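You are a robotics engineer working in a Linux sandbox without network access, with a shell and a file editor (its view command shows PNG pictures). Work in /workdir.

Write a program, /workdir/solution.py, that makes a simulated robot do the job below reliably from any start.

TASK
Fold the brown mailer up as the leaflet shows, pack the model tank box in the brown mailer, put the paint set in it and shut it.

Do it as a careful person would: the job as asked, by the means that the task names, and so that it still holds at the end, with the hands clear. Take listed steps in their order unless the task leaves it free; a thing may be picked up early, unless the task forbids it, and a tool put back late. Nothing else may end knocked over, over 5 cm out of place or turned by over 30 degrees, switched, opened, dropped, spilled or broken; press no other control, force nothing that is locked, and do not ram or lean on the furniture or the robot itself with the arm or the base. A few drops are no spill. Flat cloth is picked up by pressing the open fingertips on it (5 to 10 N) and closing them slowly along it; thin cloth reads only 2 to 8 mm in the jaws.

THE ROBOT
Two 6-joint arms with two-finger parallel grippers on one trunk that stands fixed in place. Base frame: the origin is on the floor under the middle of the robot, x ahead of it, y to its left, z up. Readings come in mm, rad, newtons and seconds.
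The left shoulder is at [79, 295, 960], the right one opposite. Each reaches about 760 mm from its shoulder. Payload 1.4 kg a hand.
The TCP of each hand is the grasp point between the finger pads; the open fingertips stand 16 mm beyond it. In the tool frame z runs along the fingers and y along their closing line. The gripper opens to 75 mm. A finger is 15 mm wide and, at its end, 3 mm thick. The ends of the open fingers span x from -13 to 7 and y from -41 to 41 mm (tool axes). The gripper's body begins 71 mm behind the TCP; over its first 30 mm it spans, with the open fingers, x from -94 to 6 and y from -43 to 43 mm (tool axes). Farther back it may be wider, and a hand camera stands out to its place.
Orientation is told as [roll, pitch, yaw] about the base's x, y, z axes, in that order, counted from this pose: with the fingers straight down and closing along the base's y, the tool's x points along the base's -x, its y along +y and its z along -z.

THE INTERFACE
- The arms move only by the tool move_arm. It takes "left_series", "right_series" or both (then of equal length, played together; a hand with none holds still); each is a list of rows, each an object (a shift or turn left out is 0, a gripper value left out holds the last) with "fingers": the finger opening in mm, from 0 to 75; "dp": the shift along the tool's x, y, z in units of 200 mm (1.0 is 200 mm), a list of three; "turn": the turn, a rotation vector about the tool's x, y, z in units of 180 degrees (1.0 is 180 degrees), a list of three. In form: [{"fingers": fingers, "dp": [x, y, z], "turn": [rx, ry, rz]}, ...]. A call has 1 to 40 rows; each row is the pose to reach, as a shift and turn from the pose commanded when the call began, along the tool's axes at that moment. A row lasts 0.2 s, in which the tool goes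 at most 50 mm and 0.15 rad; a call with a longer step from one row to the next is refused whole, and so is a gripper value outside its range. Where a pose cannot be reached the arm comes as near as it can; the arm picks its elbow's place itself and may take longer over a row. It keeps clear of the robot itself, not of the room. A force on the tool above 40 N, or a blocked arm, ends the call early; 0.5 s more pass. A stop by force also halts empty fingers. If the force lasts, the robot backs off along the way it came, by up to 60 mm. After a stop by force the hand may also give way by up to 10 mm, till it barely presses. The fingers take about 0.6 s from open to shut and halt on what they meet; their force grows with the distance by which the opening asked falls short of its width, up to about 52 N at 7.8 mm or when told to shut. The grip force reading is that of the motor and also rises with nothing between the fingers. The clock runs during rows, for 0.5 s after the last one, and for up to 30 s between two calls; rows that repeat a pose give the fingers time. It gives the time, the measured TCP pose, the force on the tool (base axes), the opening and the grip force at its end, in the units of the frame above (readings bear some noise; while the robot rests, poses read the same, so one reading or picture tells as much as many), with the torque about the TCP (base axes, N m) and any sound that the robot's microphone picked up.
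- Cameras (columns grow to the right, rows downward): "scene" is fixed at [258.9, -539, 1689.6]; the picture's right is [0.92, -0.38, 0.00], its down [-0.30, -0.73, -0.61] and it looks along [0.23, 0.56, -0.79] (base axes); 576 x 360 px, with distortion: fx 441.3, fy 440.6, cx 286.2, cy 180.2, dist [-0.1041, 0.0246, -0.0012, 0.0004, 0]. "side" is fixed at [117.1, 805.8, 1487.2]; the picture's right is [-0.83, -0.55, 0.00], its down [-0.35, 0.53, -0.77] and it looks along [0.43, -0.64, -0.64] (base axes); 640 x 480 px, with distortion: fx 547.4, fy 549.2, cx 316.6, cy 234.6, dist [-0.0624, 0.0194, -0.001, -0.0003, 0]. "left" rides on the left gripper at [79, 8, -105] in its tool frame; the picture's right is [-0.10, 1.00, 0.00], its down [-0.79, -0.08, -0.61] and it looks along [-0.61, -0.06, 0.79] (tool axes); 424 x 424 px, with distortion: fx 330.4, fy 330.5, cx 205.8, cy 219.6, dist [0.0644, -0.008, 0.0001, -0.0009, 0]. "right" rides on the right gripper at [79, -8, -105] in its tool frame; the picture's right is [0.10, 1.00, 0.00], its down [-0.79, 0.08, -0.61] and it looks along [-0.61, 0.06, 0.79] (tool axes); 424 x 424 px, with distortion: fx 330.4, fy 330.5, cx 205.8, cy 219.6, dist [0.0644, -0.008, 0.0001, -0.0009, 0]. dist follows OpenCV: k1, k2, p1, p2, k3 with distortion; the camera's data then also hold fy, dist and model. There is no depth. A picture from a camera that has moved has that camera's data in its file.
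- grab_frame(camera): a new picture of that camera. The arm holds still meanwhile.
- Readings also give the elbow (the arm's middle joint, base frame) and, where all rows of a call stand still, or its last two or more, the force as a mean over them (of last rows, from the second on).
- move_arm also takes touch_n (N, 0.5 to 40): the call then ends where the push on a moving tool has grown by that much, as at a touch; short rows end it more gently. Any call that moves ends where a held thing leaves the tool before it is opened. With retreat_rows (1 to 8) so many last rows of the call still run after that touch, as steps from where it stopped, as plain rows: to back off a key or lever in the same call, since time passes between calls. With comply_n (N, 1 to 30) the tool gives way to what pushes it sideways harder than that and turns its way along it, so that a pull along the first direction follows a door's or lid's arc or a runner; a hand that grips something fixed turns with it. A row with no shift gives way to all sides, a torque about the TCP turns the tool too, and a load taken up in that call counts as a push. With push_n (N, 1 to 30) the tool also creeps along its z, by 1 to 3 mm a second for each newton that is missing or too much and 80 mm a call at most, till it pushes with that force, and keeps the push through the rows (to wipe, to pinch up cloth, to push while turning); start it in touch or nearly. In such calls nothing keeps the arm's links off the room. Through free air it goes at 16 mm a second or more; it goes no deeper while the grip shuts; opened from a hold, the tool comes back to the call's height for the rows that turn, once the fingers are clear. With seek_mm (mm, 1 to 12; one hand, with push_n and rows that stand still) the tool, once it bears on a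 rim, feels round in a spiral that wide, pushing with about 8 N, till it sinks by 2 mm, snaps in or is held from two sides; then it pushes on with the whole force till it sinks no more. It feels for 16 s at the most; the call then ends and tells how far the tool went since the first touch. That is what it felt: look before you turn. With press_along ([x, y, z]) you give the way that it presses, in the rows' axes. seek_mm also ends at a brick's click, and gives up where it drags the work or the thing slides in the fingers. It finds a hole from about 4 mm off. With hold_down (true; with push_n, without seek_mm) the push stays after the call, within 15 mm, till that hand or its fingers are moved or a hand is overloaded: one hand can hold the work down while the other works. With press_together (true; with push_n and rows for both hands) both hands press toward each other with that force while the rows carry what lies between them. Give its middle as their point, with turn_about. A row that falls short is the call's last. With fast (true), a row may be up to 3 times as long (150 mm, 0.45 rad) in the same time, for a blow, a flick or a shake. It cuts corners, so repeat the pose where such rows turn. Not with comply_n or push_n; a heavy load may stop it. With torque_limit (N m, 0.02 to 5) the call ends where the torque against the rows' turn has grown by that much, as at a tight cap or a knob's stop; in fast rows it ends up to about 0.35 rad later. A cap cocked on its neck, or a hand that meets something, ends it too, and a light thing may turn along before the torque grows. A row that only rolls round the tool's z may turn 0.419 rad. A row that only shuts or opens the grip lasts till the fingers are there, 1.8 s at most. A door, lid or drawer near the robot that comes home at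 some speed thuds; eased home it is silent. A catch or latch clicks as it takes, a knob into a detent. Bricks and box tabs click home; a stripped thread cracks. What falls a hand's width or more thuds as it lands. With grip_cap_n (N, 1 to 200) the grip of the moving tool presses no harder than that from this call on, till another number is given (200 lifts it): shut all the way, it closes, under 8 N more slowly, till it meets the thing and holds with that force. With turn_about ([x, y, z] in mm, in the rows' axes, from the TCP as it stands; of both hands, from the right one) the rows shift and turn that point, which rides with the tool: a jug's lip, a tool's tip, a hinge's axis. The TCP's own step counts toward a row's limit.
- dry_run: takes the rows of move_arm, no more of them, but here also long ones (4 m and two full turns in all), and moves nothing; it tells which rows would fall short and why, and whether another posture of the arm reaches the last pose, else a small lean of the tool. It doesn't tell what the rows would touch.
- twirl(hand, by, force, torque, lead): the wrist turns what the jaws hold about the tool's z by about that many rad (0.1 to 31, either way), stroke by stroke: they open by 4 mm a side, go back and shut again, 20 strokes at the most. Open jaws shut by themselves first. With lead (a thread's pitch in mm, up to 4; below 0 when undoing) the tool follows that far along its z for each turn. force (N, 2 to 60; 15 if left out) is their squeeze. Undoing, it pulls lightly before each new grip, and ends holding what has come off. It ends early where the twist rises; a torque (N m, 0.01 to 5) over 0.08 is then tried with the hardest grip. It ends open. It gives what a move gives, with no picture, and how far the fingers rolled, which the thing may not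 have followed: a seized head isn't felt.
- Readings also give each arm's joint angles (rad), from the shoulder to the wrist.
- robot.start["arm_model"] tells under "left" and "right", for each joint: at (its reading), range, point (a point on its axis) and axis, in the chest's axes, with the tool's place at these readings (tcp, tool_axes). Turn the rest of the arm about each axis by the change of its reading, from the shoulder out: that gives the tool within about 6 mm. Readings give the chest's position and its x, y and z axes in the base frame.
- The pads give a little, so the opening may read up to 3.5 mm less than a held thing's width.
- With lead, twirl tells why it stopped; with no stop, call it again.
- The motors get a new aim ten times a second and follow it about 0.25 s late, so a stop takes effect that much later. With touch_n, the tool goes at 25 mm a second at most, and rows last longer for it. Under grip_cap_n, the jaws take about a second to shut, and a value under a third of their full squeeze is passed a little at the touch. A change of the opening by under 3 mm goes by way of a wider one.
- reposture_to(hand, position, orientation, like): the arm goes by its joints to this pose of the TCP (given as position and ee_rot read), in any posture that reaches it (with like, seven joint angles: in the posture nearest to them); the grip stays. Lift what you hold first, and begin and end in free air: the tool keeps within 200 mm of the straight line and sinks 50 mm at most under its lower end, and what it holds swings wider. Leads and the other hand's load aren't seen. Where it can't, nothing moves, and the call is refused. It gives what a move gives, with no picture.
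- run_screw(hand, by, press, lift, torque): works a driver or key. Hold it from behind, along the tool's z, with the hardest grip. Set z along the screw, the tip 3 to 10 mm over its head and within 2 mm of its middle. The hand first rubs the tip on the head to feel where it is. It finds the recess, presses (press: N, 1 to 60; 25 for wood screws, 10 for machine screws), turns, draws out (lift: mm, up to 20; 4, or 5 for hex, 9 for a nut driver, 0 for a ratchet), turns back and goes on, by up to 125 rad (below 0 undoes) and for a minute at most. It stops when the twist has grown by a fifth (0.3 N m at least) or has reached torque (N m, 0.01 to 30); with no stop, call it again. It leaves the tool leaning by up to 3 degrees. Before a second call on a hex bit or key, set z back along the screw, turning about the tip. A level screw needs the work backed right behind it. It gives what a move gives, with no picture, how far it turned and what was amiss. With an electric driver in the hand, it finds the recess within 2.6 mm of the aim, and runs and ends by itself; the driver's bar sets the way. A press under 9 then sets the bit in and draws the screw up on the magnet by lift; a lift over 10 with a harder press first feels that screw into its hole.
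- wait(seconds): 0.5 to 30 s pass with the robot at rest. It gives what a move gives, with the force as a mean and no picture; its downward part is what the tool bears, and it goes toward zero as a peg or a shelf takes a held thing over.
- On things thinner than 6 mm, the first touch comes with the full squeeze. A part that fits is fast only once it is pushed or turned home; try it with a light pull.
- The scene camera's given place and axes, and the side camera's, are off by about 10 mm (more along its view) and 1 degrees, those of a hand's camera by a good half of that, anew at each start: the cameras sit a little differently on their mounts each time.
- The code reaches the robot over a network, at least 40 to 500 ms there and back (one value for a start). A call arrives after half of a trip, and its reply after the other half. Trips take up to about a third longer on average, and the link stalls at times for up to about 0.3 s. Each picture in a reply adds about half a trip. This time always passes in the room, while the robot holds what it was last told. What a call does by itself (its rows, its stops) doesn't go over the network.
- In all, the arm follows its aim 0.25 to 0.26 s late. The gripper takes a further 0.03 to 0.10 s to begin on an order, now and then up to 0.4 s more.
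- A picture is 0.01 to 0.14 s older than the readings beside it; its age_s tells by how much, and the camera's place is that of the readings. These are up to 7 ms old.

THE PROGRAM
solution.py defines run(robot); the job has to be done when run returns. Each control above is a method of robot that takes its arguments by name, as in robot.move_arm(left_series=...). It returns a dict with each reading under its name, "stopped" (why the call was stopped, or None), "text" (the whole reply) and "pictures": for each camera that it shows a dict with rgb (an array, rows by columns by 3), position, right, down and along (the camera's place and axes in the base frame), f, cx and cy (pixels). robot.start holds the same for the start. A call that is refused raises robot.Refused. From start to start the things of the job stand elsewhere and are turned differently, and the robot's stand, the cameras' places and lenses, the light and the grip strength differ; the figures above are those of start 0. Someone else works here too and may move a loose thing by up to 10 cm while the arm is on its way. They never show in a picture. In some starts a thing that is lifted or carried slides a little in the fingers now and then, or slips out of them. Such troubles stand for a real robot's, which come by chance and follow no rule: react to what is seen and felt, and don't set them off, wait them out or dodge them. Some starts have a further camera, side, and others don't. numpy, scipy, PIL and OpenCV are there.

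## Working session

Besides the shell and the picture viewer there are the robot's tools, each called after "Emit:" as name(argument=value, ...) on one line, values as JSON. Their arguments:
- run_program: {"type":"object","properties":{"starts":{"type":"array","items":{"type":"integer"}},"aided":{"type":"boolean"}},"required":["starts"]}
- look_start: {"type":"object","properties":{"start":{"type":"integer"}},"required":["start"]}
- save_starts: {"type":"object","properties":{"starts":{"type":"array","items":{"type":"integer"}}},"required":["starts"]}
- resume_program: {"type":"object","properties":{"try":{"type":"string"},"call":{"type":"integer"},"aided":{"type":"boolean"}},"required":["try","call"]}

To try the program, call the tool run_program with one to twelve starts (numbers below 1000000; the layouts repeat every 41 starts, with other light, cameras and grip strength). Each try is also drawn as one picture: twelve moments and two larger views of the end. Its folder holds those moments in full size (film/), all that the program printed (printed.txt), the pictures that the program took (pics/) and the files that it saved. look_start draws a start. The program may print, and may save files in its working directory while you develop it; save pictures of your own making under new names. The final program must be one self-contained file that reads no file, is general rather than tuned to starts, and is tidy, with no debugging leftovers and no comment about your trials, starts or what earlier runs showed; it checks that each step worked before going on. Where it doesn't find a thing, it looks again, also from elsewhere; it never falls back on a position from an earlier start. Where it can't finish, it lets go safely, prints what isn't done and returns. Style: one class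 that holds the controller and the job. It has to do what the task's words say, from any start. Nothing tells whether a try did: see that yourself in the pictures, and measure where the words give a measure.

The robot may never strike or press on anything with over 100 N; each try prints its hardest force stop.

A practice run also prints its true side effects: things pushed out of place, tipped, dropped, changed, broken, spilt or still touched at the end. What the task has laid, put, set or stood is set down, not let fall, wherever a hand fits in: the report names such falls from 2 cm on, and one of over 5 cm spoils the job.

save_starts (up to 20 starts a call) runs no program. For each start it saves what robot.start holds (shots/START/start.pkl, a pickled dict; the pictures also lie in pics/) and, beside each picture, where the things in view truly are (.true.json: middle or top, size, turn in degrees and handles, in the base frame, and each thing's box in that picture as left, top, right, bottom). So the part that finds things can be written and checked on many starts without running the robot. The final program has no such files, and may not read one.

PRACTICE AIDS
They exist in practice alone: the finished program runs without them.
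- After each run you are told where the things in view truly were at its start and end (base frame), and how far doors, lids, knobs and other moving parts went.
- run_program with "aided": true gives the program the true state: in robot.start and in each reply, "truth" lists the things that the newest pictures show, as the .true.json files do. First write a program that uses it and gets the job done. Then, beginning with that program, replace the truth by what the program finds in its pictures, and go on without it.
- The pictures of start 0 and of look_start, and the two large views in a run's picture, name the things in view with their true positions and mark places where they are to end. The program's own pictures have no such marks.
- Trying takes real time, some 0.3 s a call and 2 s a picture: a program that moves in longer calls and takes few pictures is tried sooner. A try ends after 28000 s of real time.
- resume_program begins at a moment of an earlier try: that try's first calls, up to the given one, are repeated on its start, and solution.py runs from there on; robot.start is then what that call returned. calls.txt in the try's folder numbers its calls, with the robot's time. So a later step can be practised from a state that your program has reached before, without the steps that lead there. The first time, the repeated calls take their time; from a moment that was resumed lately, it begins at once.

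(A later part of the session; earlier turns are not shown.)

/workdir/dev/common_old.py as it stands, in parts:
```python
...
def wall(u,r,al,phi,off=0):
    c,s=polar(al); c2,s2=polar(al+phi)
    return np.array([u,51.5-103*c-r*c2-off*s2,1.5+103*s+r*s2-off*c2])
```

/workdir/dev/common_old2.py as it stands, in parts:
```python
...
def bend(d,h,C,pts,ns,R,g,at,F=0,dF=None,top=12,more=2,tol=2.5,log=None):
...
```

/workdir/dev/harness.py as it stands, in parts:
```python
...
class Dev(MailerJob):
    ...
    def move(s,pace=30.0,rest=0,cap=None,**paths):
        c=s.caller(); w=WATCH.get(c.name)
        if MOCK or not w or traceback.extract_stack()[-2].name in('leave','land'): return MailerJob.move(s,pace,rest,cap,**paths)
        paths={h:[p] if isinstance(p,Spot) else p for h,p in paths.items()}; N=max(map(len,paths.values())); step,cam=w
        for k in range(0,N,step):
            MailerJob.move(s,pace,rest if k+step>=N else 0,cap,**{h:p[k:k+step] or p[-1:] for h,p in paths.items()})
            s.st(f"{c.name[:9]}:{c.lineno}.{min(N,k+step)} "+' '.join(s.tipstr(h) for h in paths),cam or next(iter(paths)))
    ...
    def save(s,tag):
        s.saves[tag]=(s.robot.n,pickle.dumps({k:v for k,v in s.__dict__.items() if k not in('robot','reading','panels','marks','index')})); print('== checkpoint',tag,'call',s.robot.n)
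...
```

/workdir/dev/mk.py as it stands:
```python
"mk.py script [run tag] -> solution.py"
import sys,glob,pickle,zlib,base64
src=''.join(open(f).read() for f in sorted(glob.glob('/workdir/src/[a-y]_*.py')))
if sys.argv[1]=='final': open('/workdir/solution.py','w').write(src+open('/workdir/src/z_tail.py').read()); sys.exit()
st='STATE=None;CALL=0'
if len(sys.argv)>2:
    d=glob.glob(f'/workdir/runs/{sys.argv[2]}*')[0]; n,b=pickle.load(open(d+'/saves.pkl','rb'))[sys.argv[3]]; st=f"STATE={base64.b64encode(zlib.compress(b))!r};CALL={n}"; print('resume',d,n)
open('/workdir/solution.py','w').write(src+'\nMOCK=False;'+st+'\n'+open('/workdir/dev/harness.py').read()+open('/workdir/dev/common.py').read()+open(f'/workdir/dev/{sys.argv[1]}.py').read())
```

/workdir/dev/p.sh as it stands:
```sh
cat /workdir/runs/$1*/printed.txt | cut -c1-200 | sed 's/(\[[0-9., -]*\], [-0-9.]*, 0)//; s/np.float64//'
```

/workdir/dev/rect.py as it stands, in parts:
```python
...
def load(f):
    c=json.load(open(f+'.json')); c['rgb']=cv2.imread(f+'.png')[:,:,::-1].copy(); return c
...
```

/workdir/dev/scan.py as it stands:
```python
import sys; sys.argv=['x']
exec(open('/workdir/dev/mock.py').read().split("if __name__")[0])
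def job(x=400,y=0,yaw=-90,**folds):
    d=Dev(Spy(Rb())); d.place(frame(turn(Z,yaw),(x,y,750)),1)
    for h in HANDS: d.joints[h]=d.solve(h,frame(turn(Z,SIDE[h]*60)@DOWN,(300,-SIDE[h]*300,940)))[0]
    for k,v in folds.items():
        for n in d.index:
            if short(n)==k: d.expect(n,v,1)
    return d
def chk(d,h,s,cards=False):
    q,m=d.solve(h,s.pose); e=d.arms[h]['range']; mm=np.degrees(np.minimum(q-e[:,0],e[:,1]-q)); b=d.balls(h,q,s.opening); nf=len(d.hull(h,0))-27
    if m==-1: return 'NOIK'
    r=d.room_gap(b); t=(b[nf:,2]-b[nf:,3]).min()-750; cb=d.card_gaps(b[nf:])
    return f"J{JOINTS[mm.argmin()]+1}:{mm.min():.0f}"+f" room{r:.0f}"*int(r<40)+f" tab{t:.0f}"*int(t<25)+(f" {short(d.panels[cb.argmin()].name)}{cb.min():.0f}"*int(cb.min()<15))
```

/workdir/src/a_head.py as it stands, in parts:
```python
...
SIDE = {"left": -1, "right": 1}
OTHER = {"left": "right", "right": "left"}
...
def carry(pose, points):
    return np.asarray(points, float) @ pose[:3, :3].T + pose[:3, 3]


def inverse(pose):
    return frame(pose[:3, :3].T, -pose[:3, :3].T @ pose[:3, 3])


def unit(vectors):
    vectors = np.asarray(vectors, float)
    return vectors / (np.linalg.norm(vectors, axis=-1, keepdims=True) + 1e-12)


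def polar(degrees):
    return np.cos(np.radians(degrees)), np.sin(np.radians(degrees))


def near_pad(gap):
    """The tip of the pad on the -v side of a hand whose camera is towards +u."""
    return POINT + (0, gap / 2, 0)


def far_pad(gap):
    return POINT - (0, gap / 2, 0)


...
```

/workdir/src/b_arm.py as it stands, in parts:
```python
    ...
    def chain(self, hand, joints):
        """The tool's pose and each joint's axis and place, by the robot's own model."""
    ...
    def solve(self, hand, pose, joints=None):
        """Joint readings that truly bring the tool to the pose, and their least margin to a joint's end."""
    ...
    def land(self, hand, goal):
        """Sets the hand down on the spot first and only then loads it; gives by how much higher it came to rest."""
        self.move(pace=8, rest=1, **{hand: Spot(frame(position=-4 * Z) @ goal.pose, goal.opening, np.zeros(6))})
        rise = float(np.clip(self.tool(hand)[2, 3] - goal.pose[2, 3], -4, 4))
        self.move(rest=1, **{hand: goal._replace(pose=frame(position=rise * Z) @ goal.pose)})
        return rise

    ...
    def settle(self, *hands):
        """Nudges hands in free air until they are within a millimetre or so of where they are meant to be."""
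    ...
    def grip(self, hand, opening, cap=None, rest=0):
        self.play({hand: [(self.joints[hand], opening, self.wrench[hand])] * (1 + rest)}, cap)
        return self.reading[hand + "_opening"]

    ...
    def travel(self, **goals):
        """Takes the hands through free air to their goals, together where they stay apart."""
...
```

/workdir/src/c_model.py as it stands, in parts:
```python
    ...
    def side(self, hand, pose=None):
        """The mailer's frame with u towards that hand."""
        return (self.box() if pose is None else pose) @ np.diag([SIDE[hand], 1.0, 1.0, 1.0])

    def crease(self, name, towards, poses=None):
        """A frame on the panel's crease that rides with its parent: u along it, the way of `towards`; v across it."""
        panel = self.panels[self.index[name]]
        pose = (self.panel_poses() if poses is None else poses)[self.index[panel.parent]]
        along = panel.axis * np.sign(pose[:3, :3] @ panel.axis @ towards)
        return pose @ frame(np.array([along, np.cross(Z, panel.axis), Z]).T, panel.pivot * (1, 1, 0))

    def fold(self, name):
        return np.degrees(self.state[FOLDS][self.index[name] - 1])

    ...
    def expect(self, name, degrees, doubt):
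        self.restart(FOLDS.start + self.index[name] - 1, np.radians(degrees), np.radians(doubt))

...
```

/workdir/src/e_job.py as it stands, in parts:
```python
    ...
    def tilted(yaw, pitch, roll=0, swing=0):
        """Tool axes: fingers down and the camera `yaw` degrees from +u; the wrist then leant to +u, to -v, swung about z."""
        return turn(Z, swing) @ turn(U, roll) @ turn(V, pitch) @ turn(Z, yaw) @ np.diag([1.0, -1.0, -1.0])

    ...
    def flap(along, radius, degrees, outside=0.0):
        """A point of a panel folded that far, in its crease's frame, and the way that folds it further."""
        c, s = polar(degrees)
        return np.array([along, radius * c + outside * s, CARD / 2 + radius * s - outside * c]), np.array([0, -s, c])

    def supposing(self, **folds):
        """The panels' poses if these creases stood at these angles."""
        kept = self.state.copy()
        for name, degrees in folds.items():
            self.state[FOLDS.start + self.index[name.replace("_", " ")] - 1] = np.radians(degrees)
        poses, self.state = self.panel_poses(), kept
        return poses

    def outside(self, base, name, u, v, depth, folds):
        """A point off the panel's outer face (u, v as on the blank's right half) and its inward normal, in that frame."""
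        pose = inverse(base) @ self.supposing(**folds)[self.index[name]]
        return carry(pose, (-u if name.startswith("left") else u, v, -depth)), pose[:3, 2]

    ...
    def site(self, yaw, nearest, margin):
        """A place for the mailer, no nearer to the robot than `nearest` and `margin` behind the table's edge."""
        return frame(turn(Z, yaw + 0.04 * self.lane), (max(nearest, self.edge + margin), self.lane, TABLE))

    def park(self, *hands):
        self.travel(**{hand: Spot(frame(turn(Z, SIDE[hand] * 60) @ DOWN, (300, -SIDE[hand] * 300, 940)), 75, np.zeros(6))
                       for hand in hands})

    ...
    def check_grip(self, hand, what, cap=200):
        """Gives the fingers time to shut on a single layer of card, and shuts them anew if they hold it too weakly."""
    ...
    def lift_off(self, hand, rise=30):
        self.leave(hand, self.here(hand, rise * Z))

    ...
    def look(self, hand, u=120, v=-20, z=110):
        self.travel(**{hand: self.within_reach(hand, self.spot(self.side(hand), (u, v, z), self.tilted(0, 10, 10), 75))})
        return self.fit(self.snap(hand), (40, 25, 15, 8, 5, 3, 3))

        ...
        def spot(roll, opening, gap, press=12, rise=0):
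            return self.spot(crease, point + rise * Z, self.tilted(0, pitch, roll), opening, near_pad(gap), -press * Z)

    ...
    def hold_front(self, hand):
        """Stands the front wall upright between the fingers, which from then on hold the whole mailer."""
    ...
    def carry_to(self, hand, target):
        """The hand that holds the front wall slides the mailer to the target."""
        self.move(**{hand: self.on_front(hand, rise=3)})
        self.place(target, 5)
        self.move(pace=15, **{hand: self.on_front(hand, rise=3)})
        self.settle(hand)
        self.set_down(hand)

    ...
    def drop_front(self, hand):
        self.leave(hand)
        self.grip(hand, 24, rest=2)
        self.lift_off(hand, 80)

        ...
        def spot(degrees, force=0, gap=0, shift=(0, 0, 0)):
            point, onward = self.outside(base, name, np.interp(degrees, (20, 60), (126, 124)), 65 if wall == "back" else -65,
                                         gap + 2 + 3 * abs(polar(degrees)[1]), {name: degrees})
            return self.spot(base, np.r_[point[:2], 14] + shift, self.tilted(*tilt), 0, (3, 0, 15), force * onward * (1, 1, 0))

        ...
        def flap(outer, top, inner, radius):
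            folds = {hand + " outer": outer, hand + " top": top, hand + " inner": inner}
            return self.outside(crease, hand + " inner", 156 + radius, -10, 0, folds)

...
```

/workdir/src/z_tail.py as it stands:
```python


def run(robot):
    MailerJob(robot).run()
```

```bash
cd /workdir && cp -r src /tmp/src_064 && sh dev/p.sh 064_start32 | head -60; echo; sh dev/p.sh 064_start6 | head -30
```

```text
bias [-2.  7.]
[23 t38] LOOK bring x=383 y=-13 yaw=-92
== checkpoint placed call 24
[34 t52] rest front=8 x=385
[42 t63] rest front=16 x=387
[52 t76] rest front=28
== checkpoint pried call 52
[71 t106] LOOK front front=66 x=369 y=-16 yaw=-101
== checkpoint front call 72
[84 t124] LOOK wing front=89 x=365 y=-20
[94 t143]  front=66 rw=28 x=368
[104 t166] LOOK wing back=34 y=-18
== checkpoint lifted call 104
[110 t180] press_bac:848.2 r(72,179,51) m(3,0,-2) F(2,2,1) g0.0/44 rw=2
[112 t182] press_bac:849.3 r(69,126,103) m(2,1,-1) F(1,5,-1) g0.0/44 back=58 lid=3 lo=2 rw=8 tilt=2
[114 t185] press_bac:849.6 r(66,38,108) m(3,-2,-6) F(-1,5,-2) g0.0/44 back=99 lid=6 lo=-0 rw=2 tilt=0
[116 t187] press_bac:851.3 r(65,11,48) m(3,11,-8) F(1,0,2) g0.0/44 back=136 lid=3 lbe=-2 rbe=-2
[118 t189] press_bac:851.5 r(61,9,38) m(-0,-5,9) F(4,0,21) g0.0/44 back=142 lbe=-9 rbe=-9 yaw=-103
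[120 t190] press_bac:853.1 r(62,4,32) m(1,-9,6) F(5,1,25) g0.0/44 back=147 lbe=-20 rbe=-20
[122 t191] press_bac:853.1 r(63,2,28) m(2,-11,3) F(4,3,26) g0.0/43 back=150 lbe=-29 rbe=-29 x=366
[124 t193] press_bac:856.3 r(62,19,49) m(0,-8,-1) F(-1,-0,2) g0.0/44 back=132 lbe=-13 rbe=-13
[126 t195] press_bac:856.6 r(61,76,73) m(-1,1,-1) F(-0,-3,1) g0.0/44 back=83 lid=1
[128 t197] press_bac:856.7 r(150,88,81) m(0,1,-1) F(-1,-4,0) g0.0/44 
[131 t207] LOOK back 
== checkpoint back call 131
[145 t224] LOOK sides front=89 back=78 x=379 y=-20 yaw=-92
== checkpoint heldr call 145
[153 t249] LOOK fold_ears back=76 rbe=54
[167 t280] LOOK sides back=71 rfe=88 rbe=89 x=377
== checkpoint earsr call 167
[171 t297] LOOK sides back=83
[174 t303] roll_side:947.1 r(230,-12,4) m(-0,-3,-2) F(1,-0,1) g0.1/44 l(35,-51,14) m(0,0,2) F(-2,2,-0) g2.0/57 lo=3 tilt=3
[178 t306] roll_side:949.1 r(210,-5,5) m(4,4,-1) F(4,1,-2) g0.1/44 back=81 x=380 y=-17
[182 t311] roll_side:958.2 r(166,-7,78) m(3,2,-2) F(2,1,-4) g0.1/44 front=90 lo=1 ro=39 rt=9 ri=8 tilt=0
[184 t313] roll_side:958.4 r(77,-8,101) m(8,1,-3) F(5,-2,-0) g0.1/43 rfe=90 ro=90 rt=10
[186 t315] roll_side:958.6 r(82,-8,64) m(1,0,1) F(1,-0,4) g69.2/0 rt=71 ri=29
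[188 t316] roll_side:960.2 r(67,-2,32) m(-3,6,2) F(2,-2,3) g42.7/1 rt=74 ri=63 y=-19
[190 t318] roll_side:960.4 r(72,-3,18) m(-3,5,4) F(1,-3,3) g32.7/0 rt=76 ri=80
[192 t320] roll_side:961.2 r(84,-3,14) m(-1,5,4) F(-2,1,-0) g8.4/57 rt=69 ri=111
[195 t323] roll_side:963.2 r(84,-4,8) m(-1,4,3) F(0,-2,14) g9.6/12 rt=71 ri=110
[197 t324] roll_side:963.3 r(84,-4,5) m(-1,4,-0) F(-0,-1,16) g9.3/10 
[202 t333] LOOK sides 
== checkpoint sider call 202
[214 t349] LOOK sides front=66 back=77 rfe=88 ro=52 rt=41 ri=64 x=382
== checkpoint seatr call 215
[227 t366] LOOK sides front=90 ro=42 x=376 y=-17
== checkpoint heldl call 227
[234 t389] LOOK fold_ears back=67 lbe=52
[248 t419] LOOK sides back=61 lfe=89 lbe=78
== checkpoint earsl call 248
[251 t426] roll_side:947.1 l(229,-9,5) m(-1,-1,-1) F(0,0,0) g0.1/42 r(26,-48,28) m(-8,3,16) F(3,-1,14) g2.0/57 ro=38 ri=67 x=381 y=-15
[254 t428] roll_side:949.1 l(217,-2,7) m(11,6,2) F(7,0,-0) g0.1/42 yaw=-94
[258 t433] roll_side:958.2 l(162,-10,81) m(-1,-2,1) F(1,1,-0) g0.1/42 ri=64 x=384 y=-11
[260 t435] roll_side:958.4 l(67,-9,104) m(-3,-1,-0) F(3,-3,0) g0.1/42 
[262 t437] roll_side:958.6 l(82,-12,59) m(2,-3,-4) F(2,0,1) g70.3/0 
[264 t438] roll_side:960.2 l(70,-8,30) m(0,0,-0) F(0,0,1) g42.4/0 
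[266 t440] roll_side:960.4 l(75,-11,13) m(-0,-3,-2) F(-0,-0,1) g32.2/0 
[268 t442] roll_side:961.2 l(85,-11,10) m(1,-3,-1) F(-2,1,-1) g1.8/56 lfe=91
[271 t445] roll_side:963.2 l(86,-12,7) m(2,-4,1) F(0,-2,14) g2.7/10 
[273 t446] roll_side:963.3 l(86,-12,6) m(1,-4,0) F(2,-2,16) g2.7/10 

bias [1.  6.3]
[23 t39] LOOK bring x=378 y=-23 yaw=-86
[31 t52] LOOK bring x=384
== checkpoint placed call 32
[42 t68] rest front=8
[50 t78] rest front=12 x=390
[58 t90] rest front=23
== checkpoint pried call 58
[78 t122] LOOK front front=67 x=364 y=-25 yaw=-101
== checkpoint front call 79
[93 t142] LOOK wing front=90 x=361 y=-30
[102 t160]  front=67 rw=27 x=364
  TXT 106 the left forearm leant on something, up to 4 N
[112 t183] LOOK wing back=35
== checkpoint lifted call 112
[118 t197] press_bac:848.2 r(69,176,51) m(-0,-2,-2) F(1,1,-0) g0.1/40 rw=5
[120 t200] press_bac:849.3 r(69,124,103) m(1,-1,-1) F(1,6,-1) g0.1/40 back=58 lid=3 lo=2 rw=11 tilt=2
[122 t202] press_bac:849.6 r(66,38,107) m(2,-3,-7) F(1,4,-1) g0.1/40 back=99 lid=5 lo=-0 rw=5 x=362 tilt=0
[124 t205] press_bac:851.3 r(65,8,50) m(3,7,-6) F(1,1,3) g0.1/40 back=136 lid=4
[126 t207] press_bac:851.5 r(57,7,37) m(-5,-7,8) F(2,-1,22) g0.1/40 back=143 lid=2 lbe=-10 rbe=-10
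[128 t208] press_bac:853.1 r(58,2,32) m(-4,-10,6) F(1,1,23) g0.1/40 back=147 lbe=-21 rbe=-21
[130 t209] press_bac:853.1 r(59,-1,28) m(-3,-13,3) F(0,0,25) g0.1/40 back=150 lbe=-30 rbe=-30
[132 t211] press_bac:856.3 r(60,18,49) m(-1,-9,-0) F(-1,-1,3) g0.1/40 back=130 lbe=-13 rbe=-13
[134 t214] press_bac:856.6 r(63,75,74) m(1,-0,-1) F(-0,-3,1) g0.1/40 back=83
[136 t216] press_bac:856.7 r(150,87,81) m(0,-1,-2) F(-2,-3,0) g0.1/40 
[139 t226] LOOK back 
== checkpoint back call 139
[153 t243] LOOK sides front=89 back=77 x=376 yaw=-91
== checkpoint heldr call 153
[160 t268] LOOK fold_ears back=81 rbe=55
```

View /workdir/runs/064_start6/film.png

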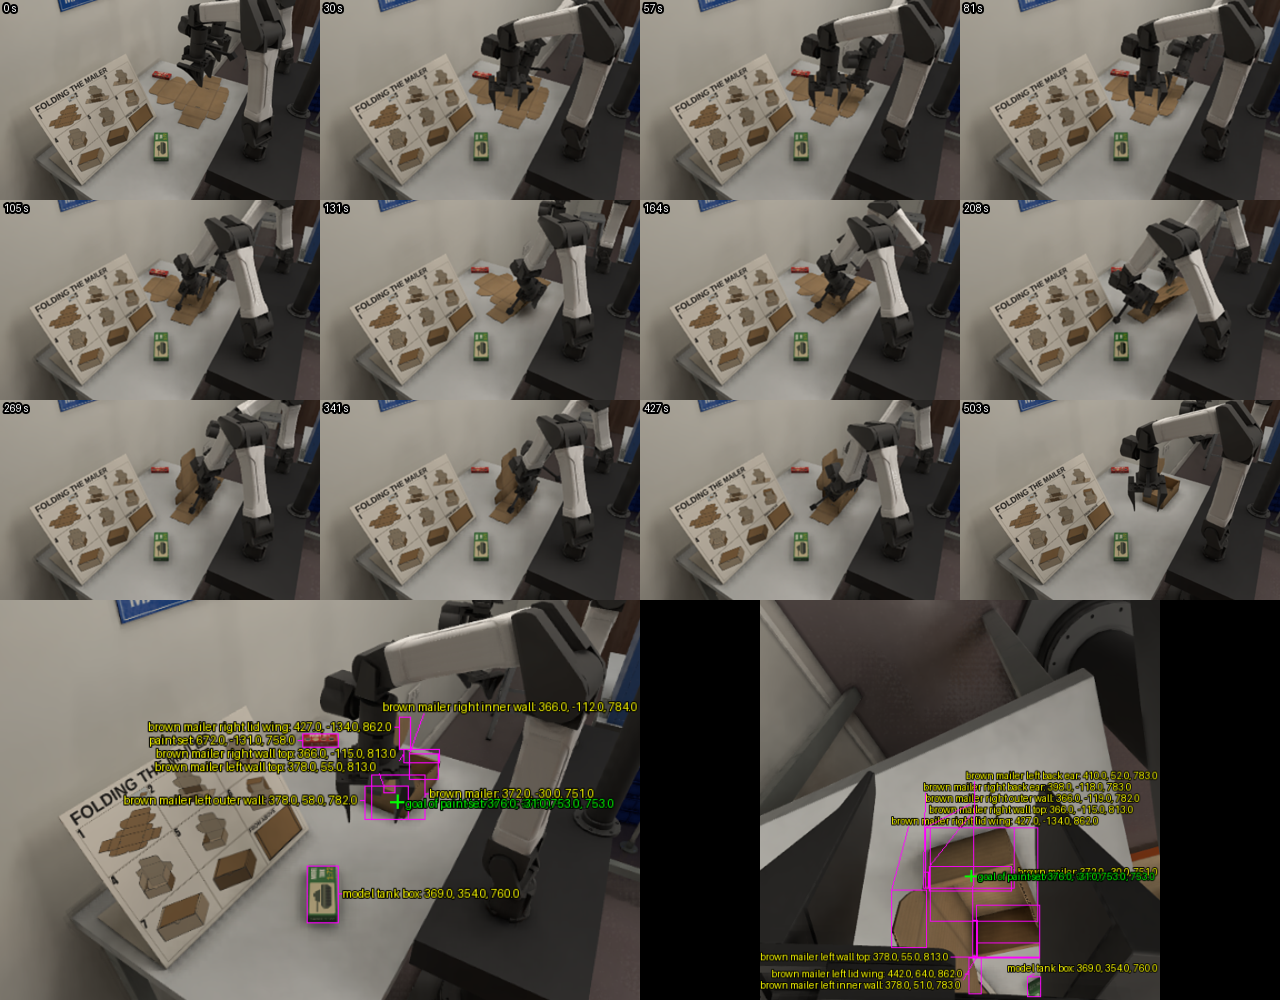

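```bash
cd /workdir
cat > dev/s22.py <<'E'
exec(open('/workdir/dev/scan.py').read())
F=dict(front=90,back=90,rfe=90,lfe=90,rbe=90,lbe=90,ro=90,lo=90,rt=87,lt=87,ri=93,li=93)
d=job(372,0,-90,**F)
print(np.degrees(d.arms['right']['range']).T, np.degrees(d.arms['right']['at']))
for x,lane,yaw in ((372,0,-90),(372,0,-115),(410,-105,-110),(372,90,-110)):
  for lid in (0,-25):
    for pitch in (60,75,90):
        d=job(x,lane,yaw,lid=lid,**F); cr=d.crease('tuck',-V); out=[]; q=None
        for th in (0,30,60,90,110,130,150):
            d.expect('tuck',th,1)
            s=d.spot(cr,d.flap(52,32,th,1.5)[0],d.tilted(0,pitch,th-90),0,far_pad(3))
            q,m=d.solve('right',s.pose,q); out.append(chk(d,'right',s)+'/%d,%d,%d'%tuple(np.degrees(q[3:])))
        print(x,lane,yaw,lid,pitch,' | '.join(out))
E
python dev/s22.py
```

```text
[[-148.  -88.    2.  -88.    2. -118.]
 [ 173.  118.  175.   88.  178.  118.]] [33.6 20.1 85.  74.9 89.6 33.5]
372 0 -90 0 60 J6:32/32,34,-57 | J6:43/-5,45,-62 | J4:20/-51,55,-73 | J5:-24 room-2/-112,60,-89 | J5:-49 room-21 tab5 ro15/-137,57,-101 | J5:-59 room21 tab-40 ro-7/-147,52,-110 | J7:-124 tab-80 ro-7/-150,45,-117
372 0 -90 0 75 J6:18/8,19,-47 | J6:25/-24,26,-58 | J4:22/-62,32,-72 | J5:-18 room19/-106,34,-90 | J5:-38 room10 tab18/-126,33,-101 | J5:-48 room35 tab-17/-136,30,-112 | J7:-120 tab-40 rw11/-140,26,-121
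372 0 -90 0 90 J6:8/-66,10,0 | J6:10/-73,11,-30 | J5:3/-85,12,-60 | J5:-10/-97,13,-90 | J5:-15/-102,12,-110 | J7:-112 tab8 rw12/-104,12,-130 | J7:-92 tab-10 rw7/-102,11,-150
372 0 -90 -25 60 J5:8/80,26,-61 | J6:33/30,35,-60 | J6:43/-11,44,-66 | J4:25/-60,52,-77 | J5:-9 room30/-97,55,-87 | J5:-36 room14 tab9 front7/-124,54,-97 | J5:-49 tab-39 ro-7/-137,50,-106
372 0 -90 -25 75 J6:12/45,14,-47 | J6:18/7,20,-52 | J6:24/-27,25,-62 | J5:21/-67,30,-76 | J5:-6/-93,31,-87 | J5:-26 tab19/-114,31,-98 | J5:-39 tab-19 rw11/-126,29,-108
372 0 -90 -25 90 J6:7/-59,8,24 | J6:7/-64,9,-5 | J6:8/-72,10,-35 | J5:5/-83,11,-65 | J5:-2/-90,11,-85 | J5:-7 rw12/-95,11,-105 | J7:-117 tab4 rw7/-96,11,-125
372 0 -115 0 60 J4:47/0,53,-25 | J4:30/-19,77,-39 | J4:15 room36/-56,99,-60 | J5:-26 room-16/-113,109,-89 | J5:-51 room-54 tab5 ro15/-139,104,-110 | J5:-62 room-21 tab-43 ro-7/-150,93,-127 | J5:-65 room32 tab-76 ro-7/-153,77,-140
372 0 -115 0 75 J4:32/-31,44,-15 | J4:19/-45,61,-38 | J4:9 room31/-76,75,-62 | J5:-31 room-7/-119,81,-89 | J5:-49 room-54 tab17/-136,78,-108 | J5:-56 room-46 tab-20/-144,71,-125 | J5:-58 room-7 tab-47 rw11/-145,61,-141
372 0 -115 0 90 J5:11/-76,39,0 | J5:5/-83,45,-29 | J5:-11 room35/-98,51,-59 | J5:-29 room-6/-117,53,-89 | J5:-37 room-31/-124,52,-109 | J5:-39 room-30 tab8 rw12/-127,49,-129 | J5:-38 room-12 tab-10 rw7/-125,45,-149
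372 0 -115 -25 60 J6:31/19,33,-21 | J4:50/-1,52,-31 | J4:30/-26,74,-46 | J4:16 room38/-68,93,-67 | J5:-17 room2/-105,98,-85 | J5:-44 room-46 tab9 front7/-132,96,-103 | J5:-56 room-14 tab-41 ro-7/-144,87,-120
372 0 -115 -25 75 J6:27/-23,28,0 | J4:36/-32,41,-22 | J4:22/-51,56,-44 | J5:3/-84,68,-68 | J5:-22 room-1/-110,71,-85 | J5:-41 room-34 tab18/-128,70,-103 | J5:-50 room-19 tab-21 rw11/-137,64,-120
372 0 -115 -25 90 J5:13/-75,30,24 | J5:11/-77,35,-5 | J5:3/-85,39,-34 | J5:-12 room33/-99,43,-64 | J5:-22 room9/-109,45,-84 | J5:-29 room-5 rw12/-117,44,-104 | J5:-32 room2 tab4 rw7/-119,42,-124
410 -105 -110 0 60 J6:34/25,35,-53 | J4:34/-8,48,-58 | J4:11/-52,62,-71 | J5:-37 room-7/-124,68,-89 | J5:-62 room-46 tab5 ro15/-149,65,-102 | J5:-69 room-1 tab-41 ro-7/-157,58,-113 | J7:-120 tab-78 ro-7/-158,48,-121
410 -105 -110 0 75 J6:20/0,21,-42 | J6:28/-29,29,-54 | J4:12/-68,37,-70 | J5:-31 room-3/-118,40,-89 | J5:-51 room-26 tab18/-138,38,-103 | J5:-59 room-2 tab-18/-146,34,-115 | J7:-117 tab-42 rw11/-149,29,-125
410 -105 -110 0 90 J6:10/-71,12,0 | J5:9/-79,14,-30 | J5:-5/-92,15,-60 | J5:-20 room20/-108,16,-90 | J5:-27 room10/-114,16,-110 | J7:-112 room20 tab8 rw12/-116,15,-130 | J7:-92 tab-10 rw7/-113,14,-150
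410 -105 -110 -25 60 J5:24/64,27,-57 | J6:34/22,36,-56 | J4:36/-15,47,-62 | J4:15/-65,58,-75 | J5:-19 room12/-107,61,-87 | J5:-48 room-13 tab9 front7/-135,60,-98 | J5:-59 room21 tab-40 ro-7/-147,55,-109
410 -105 -110 -25 75 J6:13/30,14,-41 | J6:20/-1,21,-47 | J6:27/-34,28,-59 | J5:13/-74,34,-75 | J5:-16 room25/-104,35,-86 | J5:-37 room10 tab18/-125,35,-99 | J5:-48 room30 tab-19 rw11/-136,32,-110
410 -105 -110 -25 90 J6:8/-66,10,24 | J6:9/-70,11,-5 | J5:9/-78,12,-35 | J5:-3/-91,13,-65 | J5:-12/-99,14,-85 | J5:-17 rw12/-105,13,-105 | J5:-19 tab4 rw7/-107,13,-125
372 90 -110 0 60 J6:57/-1,59,-20 | J4:43/-20,82,-37 | J4:30/-53,102,-60 | J5:-10 room-7/-97,110,-89 | J5:-33 room-52 tab5 ro15/-120,107,-110 | J5:-45 room-13 tab-43 ro-7/-132,97,-128 | J5:-50 room38 tab-76 ro-7/-137,82,-142
372 90 -110 0 75 J4:43/-33,52,-11 | J4:32/-46,68,-36 | J5:17/-71,81,-61 | J5:-14 room-6/-101,86,-89 | J5:-29 room-38 tab17/-117,84,-108 | J5:-38 room-21 tab-20/-125,77,-126 | J5:-41 room14 tab-47 rw11/-128,68,-143
372 90 -110 0 90 J5:16/-72,48,0 | J5:10/-77,54,-29 | J5:-1/-88,59,-59 | J5:-14 room6/-101,61,-89 | J5:-20 room-9/-107,60,-109 | J5:-23 room-2 tab8 rw12/-110,58,-129 | J7:-32 room16 tab-10 rw7/-110,54,-149
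372 90 -110 -25 60 J6:36/13,38,-12 | J6:57/-3,58,-26 | J4:44/-26,80,-43 | J5:26/-62,97,-66 | J5:-3 room7/-91,102,-85 | J5:-27 room-24 tab9 front7/-114,101,-104 | J5:-40 room3 tab-41 ro-7/-128,92,-122
372 90 -110 -25 75 J6:34/-27,35,6 | J4:48/-34,49,-18 | J4:35/-50,64,-41 | J5:11/-76,75,-67 | J5:-8 room12/-96,78,-85 | J5:-24 room-8 tab18/-111,77,-103 | J5:-33 room7 tab-21 rw11/-121,72,-121
372 90 -110 -25 90 J5:18/-69,39,25 | J5:16/-72,44,-4 | J5:9/-78,49,-34 | J5:-2/-89,53,-64 | J5:-9 room30/-97,54,-84 | J5:-15 room21 rw12/-103,53,-104 | J5:-18 room29 tab4 rw7/-105,51,-124
```

```bash
cd /workdir && cat > dev/s23.py <<'E'
exec(open('/workdir/dev/scan.py').read())
F=dict(front=90,back=90,rfe=90,lfe=90,rbe=90,lbe=90,ro=90,lo=90,rt=87,lt=87,ri=93,li=93,rw=93,lw=93)
d=job(372,0,-90,**F)
t,ax,pts=d.chain('right',d.joints['right']); print('joint pts in tool',carry(inverse(t),pts).round())
for x,lane,yaw,h in ((372,0,-90,'right'),(372,0,-70,'right'),(420,0,-90,'right'),(420,0,-70,'right'),(372,-105,-90,'left'),(372,50,-80,'right')):
    for pitch in (-15,0,15,30,45,55):
        d=job(x,lane,yaw,lid=-22,**F); cr=d.crease('tuck',-V*SIDE[h]); out=[]; q=None
        for th in (0,22,60,80,90,100,110,120):
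            d.expect('tuck',th,1)
            s=d.spot(cr,d.flap(30,32,th,1.5)[0],d.tilted(0,pitch,th-90),0,far_pad(3))
            q,m=d.solve(h,s.pose,q); out.append('%d:'%th+chk(d,h,s))
        print(x,lane,yaw,h,pitch,' | '.join(out))
E
python dev/s23.py; python - <<'E'
import pickle,numpy as np
L=pickle.load(open('/workdir/dev/lay.pkl','rb')); print(type(L),len(L)); 
print(L[0] if not isinstance(L,dict) else list(L.items())[0])
E
```

```text
joint pts in tool [[ 122.  211.   21.]
 [ 109.  194.  -20.]
 [ 110.  195. -284.]
 [ -44.   -0. -240.]
 [ -68.  -31. -166.]
 [ -44.    0. -131.]]
372 0 -90 right -15 0:NOIK | 22:NOIK | 60:J5:30 | 80:J6:32 | 90:J6:24 | 100:J6:17 | 110:J6:13 room27 | 120:J5:-22 room10 lo-1
372 0 -90 right 0 0:NOIK | 22:NOIK | 60:J5:52 | 80:J6:44 | 90:J6:37 | 100:J6:31 room35 | 110:J5:10 room11 | 120:J5:-18 room-13
372 0 -90 right 15 0:NOIK | 22:J5:1 | 60:J7:63 | 80:J4:49 | 90:J4:41 | 100:J5:26 room32 | 110:J5:0 room4 | 120:J5:-22 room-24 tab23
372 0 -90 right 30 0:NOIK | 22:J5:22 | 60:J7:58 | 80:J4:38 | 90:J4:31 | 100:J5:15 room39 | 110:J5:-7 room3 | 120:J5:-27 room-24 tab24
372 0 -90 right 45 0:NOIK | 22:J5:37 | 60:J4:50 | 80:J4:32 | 90:J4:26 | 100:J5:8 | 110:J5:-12 room7 | 120:J5:-29 room-14 rt14
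372 0 -90 right 55 0:J5:11 | 22:J6:38 | 60:J4:46 | 80:J4:30 | 90:J5:24 | 100:J5:5 | 110:J5:-13 room16 | 120:J5:-28 room-0
372 0 -70 right -15 0:NOIK | 22:NOIK | 60:J5:50 | 80:J6:44 | 90:J6:39 | 100:J6:35 room38 | 110:J5:10 room11 | 120:J5:-14 room-10 front4
372 0 -70 right 0 0:NOIK | 22:NOIK | 60:J7:51 | 80:J7:47 | 90:J7:42 | 100:J5:26 room39 | 110:J5:2 room7 | 120:J5:-20 room-17 tab24
372 0 -70 right 15 0:NOIK | 22:NOIK | 60:J7:46 | 80:J7:42 | 90:J4:36 | 100:J5:19 | 110:J5:-5 room9 | 120:J5:-25 room-14 tab23
372 0 -70 right 30 0:NOIK | 22:NOIK | 60:J7:41 | 80:J7:38 | 90:J4:32 | 100:J5:15 | 110:J5:-8 room18 | 120:J5:-27 room1 tab24
372 0 -70 right 45 0:NOIK | 22:J5:4 | 60:J7:36 | 80:J7:34 | 90:J7:32 | 100:J5:14 | 110:J5:-7 room39 | 120:J5:-25 room27 rt11
372 0 -70 right 55 0:NOIK | 22:J5:8 | 60:J7:33 | 80:J7:32 | 90:J7:31 | 100:J5:16 | 110:J5:-4 | 120:J5:-21
420 0 -90 right -15 0:NOIK | 22:NOIK | 60:J5:28 | 80:J6:34 | 90:J6:27 | 100:J6:21 | 110:J6:18 | 120:J5:-10 lo1
420 0 -90 right 0 0:NOIK | 22:NOIK | 60:J5:50 | 80:J6:47 | 90:J6:41 | 100:J6:37 | 110:J5:14 | 120:J5:-11 room28 tab25
420 0 -90 right 15 0:NOIK | 22:NOIK | 60:J7:60 | 80:J7:53 | 90:J7:47 | 100:J5:28 | 110:J5:5 room32 | 120:J5:-15 room17 tab23
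420 0 -90 right 30 0:NOIK | 22:NOIK | 60:J7:55 | 80:J4:47 | 90:J4:40 | 100:J5:20 | 110:J5:-1 room31 | 120:J5:-19 room18 tab24
420 0 -90 right 45 0:NOIK | 22:J5:27 | 60:J7:52 | 80:J4:42 | 90:J5:33 | 100:J5:14 | 110:J5:-4 | 120:J5:-20 room29 rt13
420 0 -90 right 55 0:NOIK | 22:J6:37 | 60:J6:51 | 80:J4:41 | 90:J5:29 | 100:J5:12 | 110:J5:-4 | 120:J5:-18
420 0 -70 right -15 0:NOIK | 22:NOIK | 60:J5:49 | 80:J6:48 | 90:J6:44 | 100:J7:38 | 110:J5:14 | 120:J5:-7 room31 front5
420 0 -70 right 0 0:NOIK | 22:NOIK | 60:J7:47 | 80:J7:43 | 90:J7:39 | 100:J5:29 | 110:J5:6 room37 | 120:J5:-13 room24 tab24
420 0 -70 right 15 0:NOIK | 22:NOIK | 60:J7:42 | 80:J7:39 | 90:J7:36 | 100:J5:23 | 110:J5:1 | 120:J5:-17 room29 tab23
420 0 -70 right 30 0:NOIK | 22:NOIK | 60:J7:38 | 80:J7:35 | 90:J7:33 | 100:J5:20 | 110:J5:-1 | 120:J5:-18 tab24
420 0 -70 right 45 0:NOIK | 22:NOIK | 60:J7:33 | 80:J7:32 | 90:J7:31 | 100:J5:21 | 110:J5:1 | 120:J5:-16 rt10
420 0 -70 right 55 0:NOIK | 22:NOIK | 60:J7:29 | 80:J7:29 | 90:J7:29 | 100:J5:23 | 110:J5:4 | 120:J5:-12
372 -105 -90 left -15 0:NOIK | 22:NOIK | 60:NOIK | 80:J5:27 | 90:J6:21 | 100:J6:13 | 110:J6:7 room36 | 120:J5:-13 room20 tab25 ro0
372 -105 -90 left 0 0:NOIK | 22:NOIK | 60:J5:32 | 80:J6:39 | 90:J6:31 | 100:J6:25 room37 | 110:J6:22 room16 | 120:J5:-3 room-5
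372 -105 -90 left 15 0:NOIK | 22:NOIK | 60:J5:57 | 80:J6:52 | 90:J6:46 | 100:J6:41 room33 | 110:J5:17 room9 | 120:J5:-5 room-15 tab24
372 -105 -90 left 30 0:NOIK | 22:NOIK | 60:J7:66 | 80:J7:56 | 90:J5:48 | 100:J5:28 | 110:J5:9 room9 | 120:J5:-9 room-14 tab24
372 -105 -90 left 45 0:NOIK | 22:J5:39 | 60:J7:63 | 80:J4:50 | 90:J5:37 | 100:J5:19 | 110:J5:3 room16 | 120:J5:-12 room-2 lt15
372 -105 -90 left 55 0:NOIK | 22:J6:44 | 60:J4:60 | 80:J5:45 | 90:J5:30 | 100:J5:15 | 110:J5:1 room25 | 120:J5:-12 room12
372 50 -80 right -15 0:NOIK | 22:NOIK | 60:J5:30 | 80:J6:35 | 90:J6:28 | 100:J6:22 | 110:J6:20 room20 | 120:J5:-9 room1 lo1
372 50 -80 right 0 0:NOIK | 22:NOIK | 60:J5:51 | 80:J6:49 | 90:J6:43 | 100:J6:38 room36 | 110:J5:13 room11 | 120:J5:-11 room-12 tab25
372 50 -80 right 15 0:NOIK | 22:NOIK | 60:J7:58 | 80:J7:51 | 90:J7:46 | 100:J5:28 room40 | 110:J5:5 room8 | 120:J5:-15 room-15 tab23
372 50 -80 right 30 0:NOIK | 22:NOIK | 60:J7:54 | 80:J4:47 | 90:J4:39 | 100:J5:19 | 110:J5:-1 room12 | 120:J5:-19 room-8 tab24
372 50 -80 right 45 0:NOIK | 22:J5:24 | 60:J7:51 | 80:J4:42 | 90:J5:34 | 100:J5:14 | 110:J5:-4 room25 | 120:J5:-20 room11 rt13
372 50 -80 right 55 0:NOIK | 22:J5:36 | 60:J6:49 | 80:J4:41 | 90:J5:30 | 100:J5:13 | 110:J5:-4 room40 | 120:J5:-18 room29
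<class 'dict'> 41
(0, ({'name': 'brown mailer', 'centre': [451.0, -37.0, 751.0], 'size': [176.0, 103.0, 3.0], 'yaw': -124.0, 'tilt': 0, 'foot_top_z': [750.0, 753.0], 'box': [-15, 139, 74, 241]}, {'name': 'mailer leaflet', 'centre': [661.0, 434.0, 883.0], 'size': [420.0, 193.0, 265.0], 'yaw': -89.0, 'tilt': 0, 'foot_top_z': [750.0, 1015.0], 'box': [226, 221, 428, 374]}, {'name': 'model tank box', 'centre': [397.0, 373.0, 760.0], 'size': [125.0, 54.0, 21.0], 'yaw': -110.0, 'tilt': 0, 'foot_top_z': [750.0, 771.0], 'box': [305, 27, 429, 133]}, {'name': 'paint set', 'centre': [744.0, -78.0, 758.0], 'size': [100.0, 44.0, 17.0], 'yaw': 180.0, 'tilt': 0, 'foot_top_z': [750.0, 767.0]}))
```

```bash
cd /workdir && cat > src/f_shut.py <<'E'

    # ------------------------------------------------------------------ the lid

    def fold_wing(self, hand):
        """One fingertip sweeps the lid's wing round from behind, the other one backs the lid, and they pinch it flat."""
        base, name, lid = self.side(hand), hand + " wing", self.fold("lid")
        start, rotation = self.fold(name), self.tilted(0, 62)

        def sweeping(degrees, force=0, lean=0, clear=0, shift=(0, 0, 0)):
            point, onward = self.outside(base, name, 121, 168, clear + 3 * max(0, polar(degrees)[0]), {name: degrees, "lid": lid + lean})
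            return self.spot(base, point + shift, rotation, 54, (-2, 27, 15.3), force * onward)

        def backing(u, gap, force=0):
            return self.spot(base, self.outside(base, "lid", u, 166, 1, {})[0], rotation, gap, (-2, -gap / 2, 15.3), -force * U)

        self.travel(**{hand: sweeping(start, clear=14, shift=(25, 0, 15))})
        self.move(pace=12, **{hand: sweeping(start, clear=14)})
        self.settle(hand)
        sweep = [(10, 0.7, 5), (25, 1.5, 11), (45, 1.8, 11), (65, 2.2, 8), (85, 2.6, 2)]
        self.move(pace=10, **{hand: [sweeping(start)] + [sweeping(*row) for row in sweep if row[0] > start + 5]})
        self.move(pace=8, rest=1, **{hand: [backing(62, 48, 3), backing(45, 44, 3), backing(32, 40, 1.5)]})
        self.move(cap=16, rest=5, **{hand: backing(32, 0)})
        self.move(pace=10, cap=200, **{hand: [backing(32, 25), backing(40, 50), backing(60, 62), backing(110, 62)]})
        self.expect(name, 92, 10)

    def hold_side(self, hand):
        """Pins the mailer to the table by the top of a side wall."""
        base, rotation = self.side(hand), self.tilted(0, 50)
        self.travel(**{hand: self.spot(base, (92, -18, 85), rotation, 44, (7, 0, 15))})
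        self.move(pace=10, **{hand: self.spot(base, (86, -18, 72), rotation, 44, (7, 0, 15))})
        self.settle(hand)
        self.land(hand, self.spot(base, (86, -18, 64), rotation, 44, (7, 0, 15), -11 * Z))

    def bend_tuck(self, hand):
        """Grips the tuck from above and bends it as far over as the wrist goes."""
        lid, start, towards = self.fold("lid"), self.fold("tuck"), -SIDE[hand] * V

        def spot(degrees, lean=0, force=0, gap=3, opening=0, radius=32):
            crease = self.crease("tuck", towards, self.supposing(lid=lid + lean))
            return self.spot(crease, self.flap(25, radius, degrees, gap / 2)[0], self.tilted(0, 45, degrees - 90), opening,
                             far_pad(gap), force * np.array([0, -1.3, -1]))

        self.travel(**{hand: spot(start, gap=40, opening=40, radius=75)})
        self.move(pace=12, **{hand: spot(start, gap=40, opening=40)})
        self.settle(hand)
        self.grip(hand, 0, cap=200, rest=3)
        self.check_grip(hand, "the tuck")
        bends = [spot(*row) for row in ((15, -8, 1.2), (30, -18, 2.2), (50, -22, 2.7), (70, -24, 3), (85, -25, 3.3),
                                        (94, -26, 3.5), (100, -26, 3.6), (106, -26, 3.7)) if row[0] > start]
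        self.move(pace=10, rest=1, **{hand: [bend for bend in bends if self.solve(hand, bend.pose)[1] > 0.12]})
        self.move(pace=10, **{hand: [spot(80, -14, 1.5), spot(58, -2)]})
        self.grip(hand, 36, rest=2)
        self.move(**{hand: spot(58, -2, gap=36, opening=36, radius=80)})
        self.expect("tuck", 56, 10)

    def shut_lid(self, hand):
        """Presses the tuck under, takes tuck and lid between the fingers, leads the tuck in behind the front wall and presses."""
        base, start = self.side(hand), self.fold("tuck")
        hinge = self.outside(base, "lid", 25, 112.4, 0, {})[0]

        def spot(lid, tuck, roll, gap, force=0, clear=0):
            point = self.outside(base, "tuck", 25, 252, clear, {"lid": lid, "tuck": tuck})[0]
            shutting = np.interp(lid, (0, 22, 90), (0, 1.1, 2)) * self.outside(base, "lid", 0, 0, 0, {"lid": lid})[1]
            return self.spot(base, point, self.tilted(0, 25, roll), gap, near_pad(gap), force * unit(hinge - point) + shutting)

        def on_lid(lid, roll, gap, force, v=183, clear=0):
            point, onward = self.outside(base, "lid", 25, v, clear, {"lid": lid})
            return self.spot(base, point, self.tilted(0, 25, roll), gap, far_pad(gap), force * onward)

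        lid = self.fold("lid")
        self.travel(**{hand: spot(lid, start, 0, 70, clear=20)})
        self.settle(hand)
        self.move(pace=8, **{hand: [spot(lid, start, 0, 70), spot(6, 70, 0, 70, 1.5), spot(10, 85, 0, 70, 3.3), spot(14, 100, 0, 60, 5),
                                    spot(22, 112, 2, 52, 6), spot(35, 116, 12, 45, 6), spot(50, 116, 26, 42, 5), spot(64, 116, 38, 42, 4)]})
        self.move(pace=8, **{hand: [on_lid(70, 15, 48, 2.5), on_lid(76, 0, 56, 3), on_lid(85, 0, 56, 4), on_lid(91, 0, 56, 6), on_lid(91, 0, 56, 12)]})
        self.lift_off(hand, 50)
        self.expect("lid", 88, 10)
        self.expect("tuck", 92, 5)
E
cat > dev/t2.py <<'E'
WATCH.update(fold_wing=(2,None),bend_tuck=(3,None),shut_lid=(1,None))
def script(d):
    for h in ('left','right'):
        d.hold_front(OTHER[h]); d.carry_to(OTHER[h],d.site(-90,385,65)); d.look(h)
        d.fold_wing(h); d.look(h); d.drop_front(OTHER[h]); d.park(OTHER[h]); d.save('wing'+h[0])
    d.look('right'); d.hold_side('left'); d.bend_tuck('right'); d.look('right'); d.save('tuck')
    d.shut_lid('right'); d.st('shut','right',True); d.lift_off('left'); d.park('left'); d.look('right'); d.robot.wait(seconds=5); d.st('end',('right','scene'),True)
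E
python dev/mk.py t2 064_start6 seatl && python dev/mock.py | cut -c1-150
```

```text
resume /workdir/runs/064_start6 297
hold_front:878 r n9 J5:25    fing  
hold_front:879 r n4 J4:39    fing front:4 
hold_front:882 r n3 J4:38    fing front:5 
hold_front:883 r n13 J4:38    fing front:-2 
check_grip:688 r n1 J4:42    fing front:2 
check_grip:689 r n4 J4:42    fing front:-2 
check_grip:688 r n1 J4:42    fing front:2 
check_grip:689 r n4 J4:42    fing front:-2 
check_grip:688 r n1 J4:42    fing front:2 
check_grip:689 r n4 J4:42    fing front:-2 
carry_to:890 r n1 J4:43    fing front:-2 
carry_to:892 r n1 J4:48    fing front:-2 
set_down:898 r n2 J4:47    fing front:-2,rt:6,ri:6 
set_down:899 r n2 J4:48    fing front:-2 
look:1105 l n7 J5:27    fing  
fold_wing:992 l n16 J5:24 room22   fing  
fold_wing:993 l n3 J6:26 room13   fing  
fold_wing:996 l n12 J6:27 room19   fing lw:-3 
fold_wing:997 l n25 J6:29  ARM9  fing lw:-19,tuck:-16,lid:-12 | BODY lw:-19,tuck:-16,lid:-12,li:9
fold_wing:998 l n6 J6:36    fing tuck:-21,lw:-13,lid:-6 | BODY tuck:-21,lw:-13,lid:-6,back:13
fold_wing:999 l n13 J6:37  ARM-29  fing lw:-25,tuck:-17,lid:-9,rw:-3 | BODY lw:-25,tuck:-17,lid:-9,lt:9
look:1105 l n22 J5:5  ARM-24  fing tuck:-8,lid:-1,rw:-0,lw:6 | BODY tuck:-2,lid:1,lw:6
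leave:223 r n2 J4:48    fing front:-2 
drop_front:903 r n3 J4:48    fing  
leave:223 r n8 J4:48    fing  
script:1161 r n8 J5:19    fing  
== checkpoint wingl call 297
hold_front:878 l n9 J5:40    fing  
hold_front:879 l n4 J4:49    fing front:4 
hold_front:882 l n3 J4:48    fing front:4 
hold_front:883 l n13 J4:48    fing front:-2 
check_grip:688 l n1 J4:53    fing front:2 
check_grip:689 l n4 J4:53    fing front:-2 
check_grip:688 l n1 J4:53    fing front:2 
check_grip:689 l n4 J4:53    fing front:-2 
check_grip:688 l n1 J4:53    fing front:2 
check_grip:689 l n4 J4:53    fing front:-2 
carry_to:890 l n1 J4:53    fing front:-2 
carry_to:892 l n1 J4:53    fing front:-2 
set_down:898 l n2 J4:52    fing front:-2 
set_down:899 l n2 J4:53    fing front:-2 
look:1105 r n6 J5:25    fing  
fold_wing:992 r n16 J5:13    fing  
fold_wing:993 r n3 J6:24    fing  
fold_wing:996 r n11 J6:24    fing rw:-3 
fold_wing:997 r n9 J6:26    fing tuck:-9,lid:-4,rw:-3 | BODY tuck:8,rw:11
fold_wing:998 r n6 J6:28    fing tuck:-9,lid:-4,rw:-3 | BODY tuck:8,rw:10
fold_wing:999 r n13 J6:24    fing tuck:-9,lid:-4,rw:-3 | BODY tuck:8,rw:10
look:1105 r n16 J6:24    fing  
leave:223 l n2 J4:53    fing front:-2 
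drop_front:903 l n3 J4:53    fing  
leave:223 l n8 J4:53    fing  
script:1161 l n14 J5:4    fing  
== checkpoint wingr call 297
look:1105 r n2 J5:47    fing  
hold_side:1005 l n9 J5:28    fing  
hold_side:1006 l n2 J6:42    fing  
land:216 l n3 J6:42    fing lt:-2,lfe:-0,lo:0,li:1 
land:218 l n3 J6:42    fing lt:-2,lfe:-0,lo:0,li:1 
bend_tuck:1019 r n17 J5:5    fing  
bend_tuck:1020 r n4 J5:15    fing  
bend_tuck:1022 r n4 J5:24    fing tuck:-2 
check_grip:688 r n1 J5:24    fing tuck:2 
check_grip:689 r n4 J5:24    fing tuck:-2 
check_grip:688 r n1 J5:24    fing tuck:2 
check_grip:689 r n4 J5:24    fing tuck:-2 
check_grip:688 r n1 J5:24    fing tuck:2 
check_grip:689 r n4 J5:24    fing tuck:-2 
bend_tuck:1026 r n18 J5:19    fing tuck:-6,lid:-3 | BODY rw:7
bend_tuck:1027 r n5 J5:29    fing tuck:-4,lid:-2 | BODY rw:13
bend_tuck:1028 r n3 J4:37    fing  
bend_tuck:1029 r n2 J4:35    fing  
look:1105 r n16 J5:30    fing  
== checkpoint tuck call 297
shut_lid:1047 r n17 J5:6    fing  
shut_lid:1049 r n25 J5:10    fing tuck:-8,lid:-3 | BODY tuck:12
shut_lid:1051 r n11 J4:42    fing  
leave:223 r n7 J5:45    fing  
leave:223 l n5 J6:42    fing lt:-2,lfe:-0,lo:0,lw:0 
script:1163 l n9 J5:22    fing  
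look:1105 r n4 J5:46    fing  Traceback (most recent call last):
  File "/workdir/dev/mock.py", line 23, in <module>
    if __name__=='__main__': G['run'](Rb())
                             ~~~~~~~~^^^^^^
  File "solution.py", line 1123, in run
    try: script(d)
         ~~~~~~^^^
  File "solution.py", line 1163, in script
    d.shut_lid('right'); d.st('shut','right',True); d.lift_off('left'); d.park('left'); d.look('right'); d.robot.wait(seconds=5); d.st('end',('right','scene'),True)
                                                                                                         ~~~~~~~~~~~~^^^^^^^^^^^
  File "solution.py", line 1068, in f
    r=getattr(s.r,k)(**kw); s.n+=1; k=='reposture_to' and print('  reposture',s.n); s.truth=r.get('truth',s.truth); READ.append((s.n,k,{a:b for a,b in r.items() if a not in('pictures','truth')}))
      ~~~~~~~^^^^^^^
AttributeError: 'Rb' object has no attribute 'wait'
```

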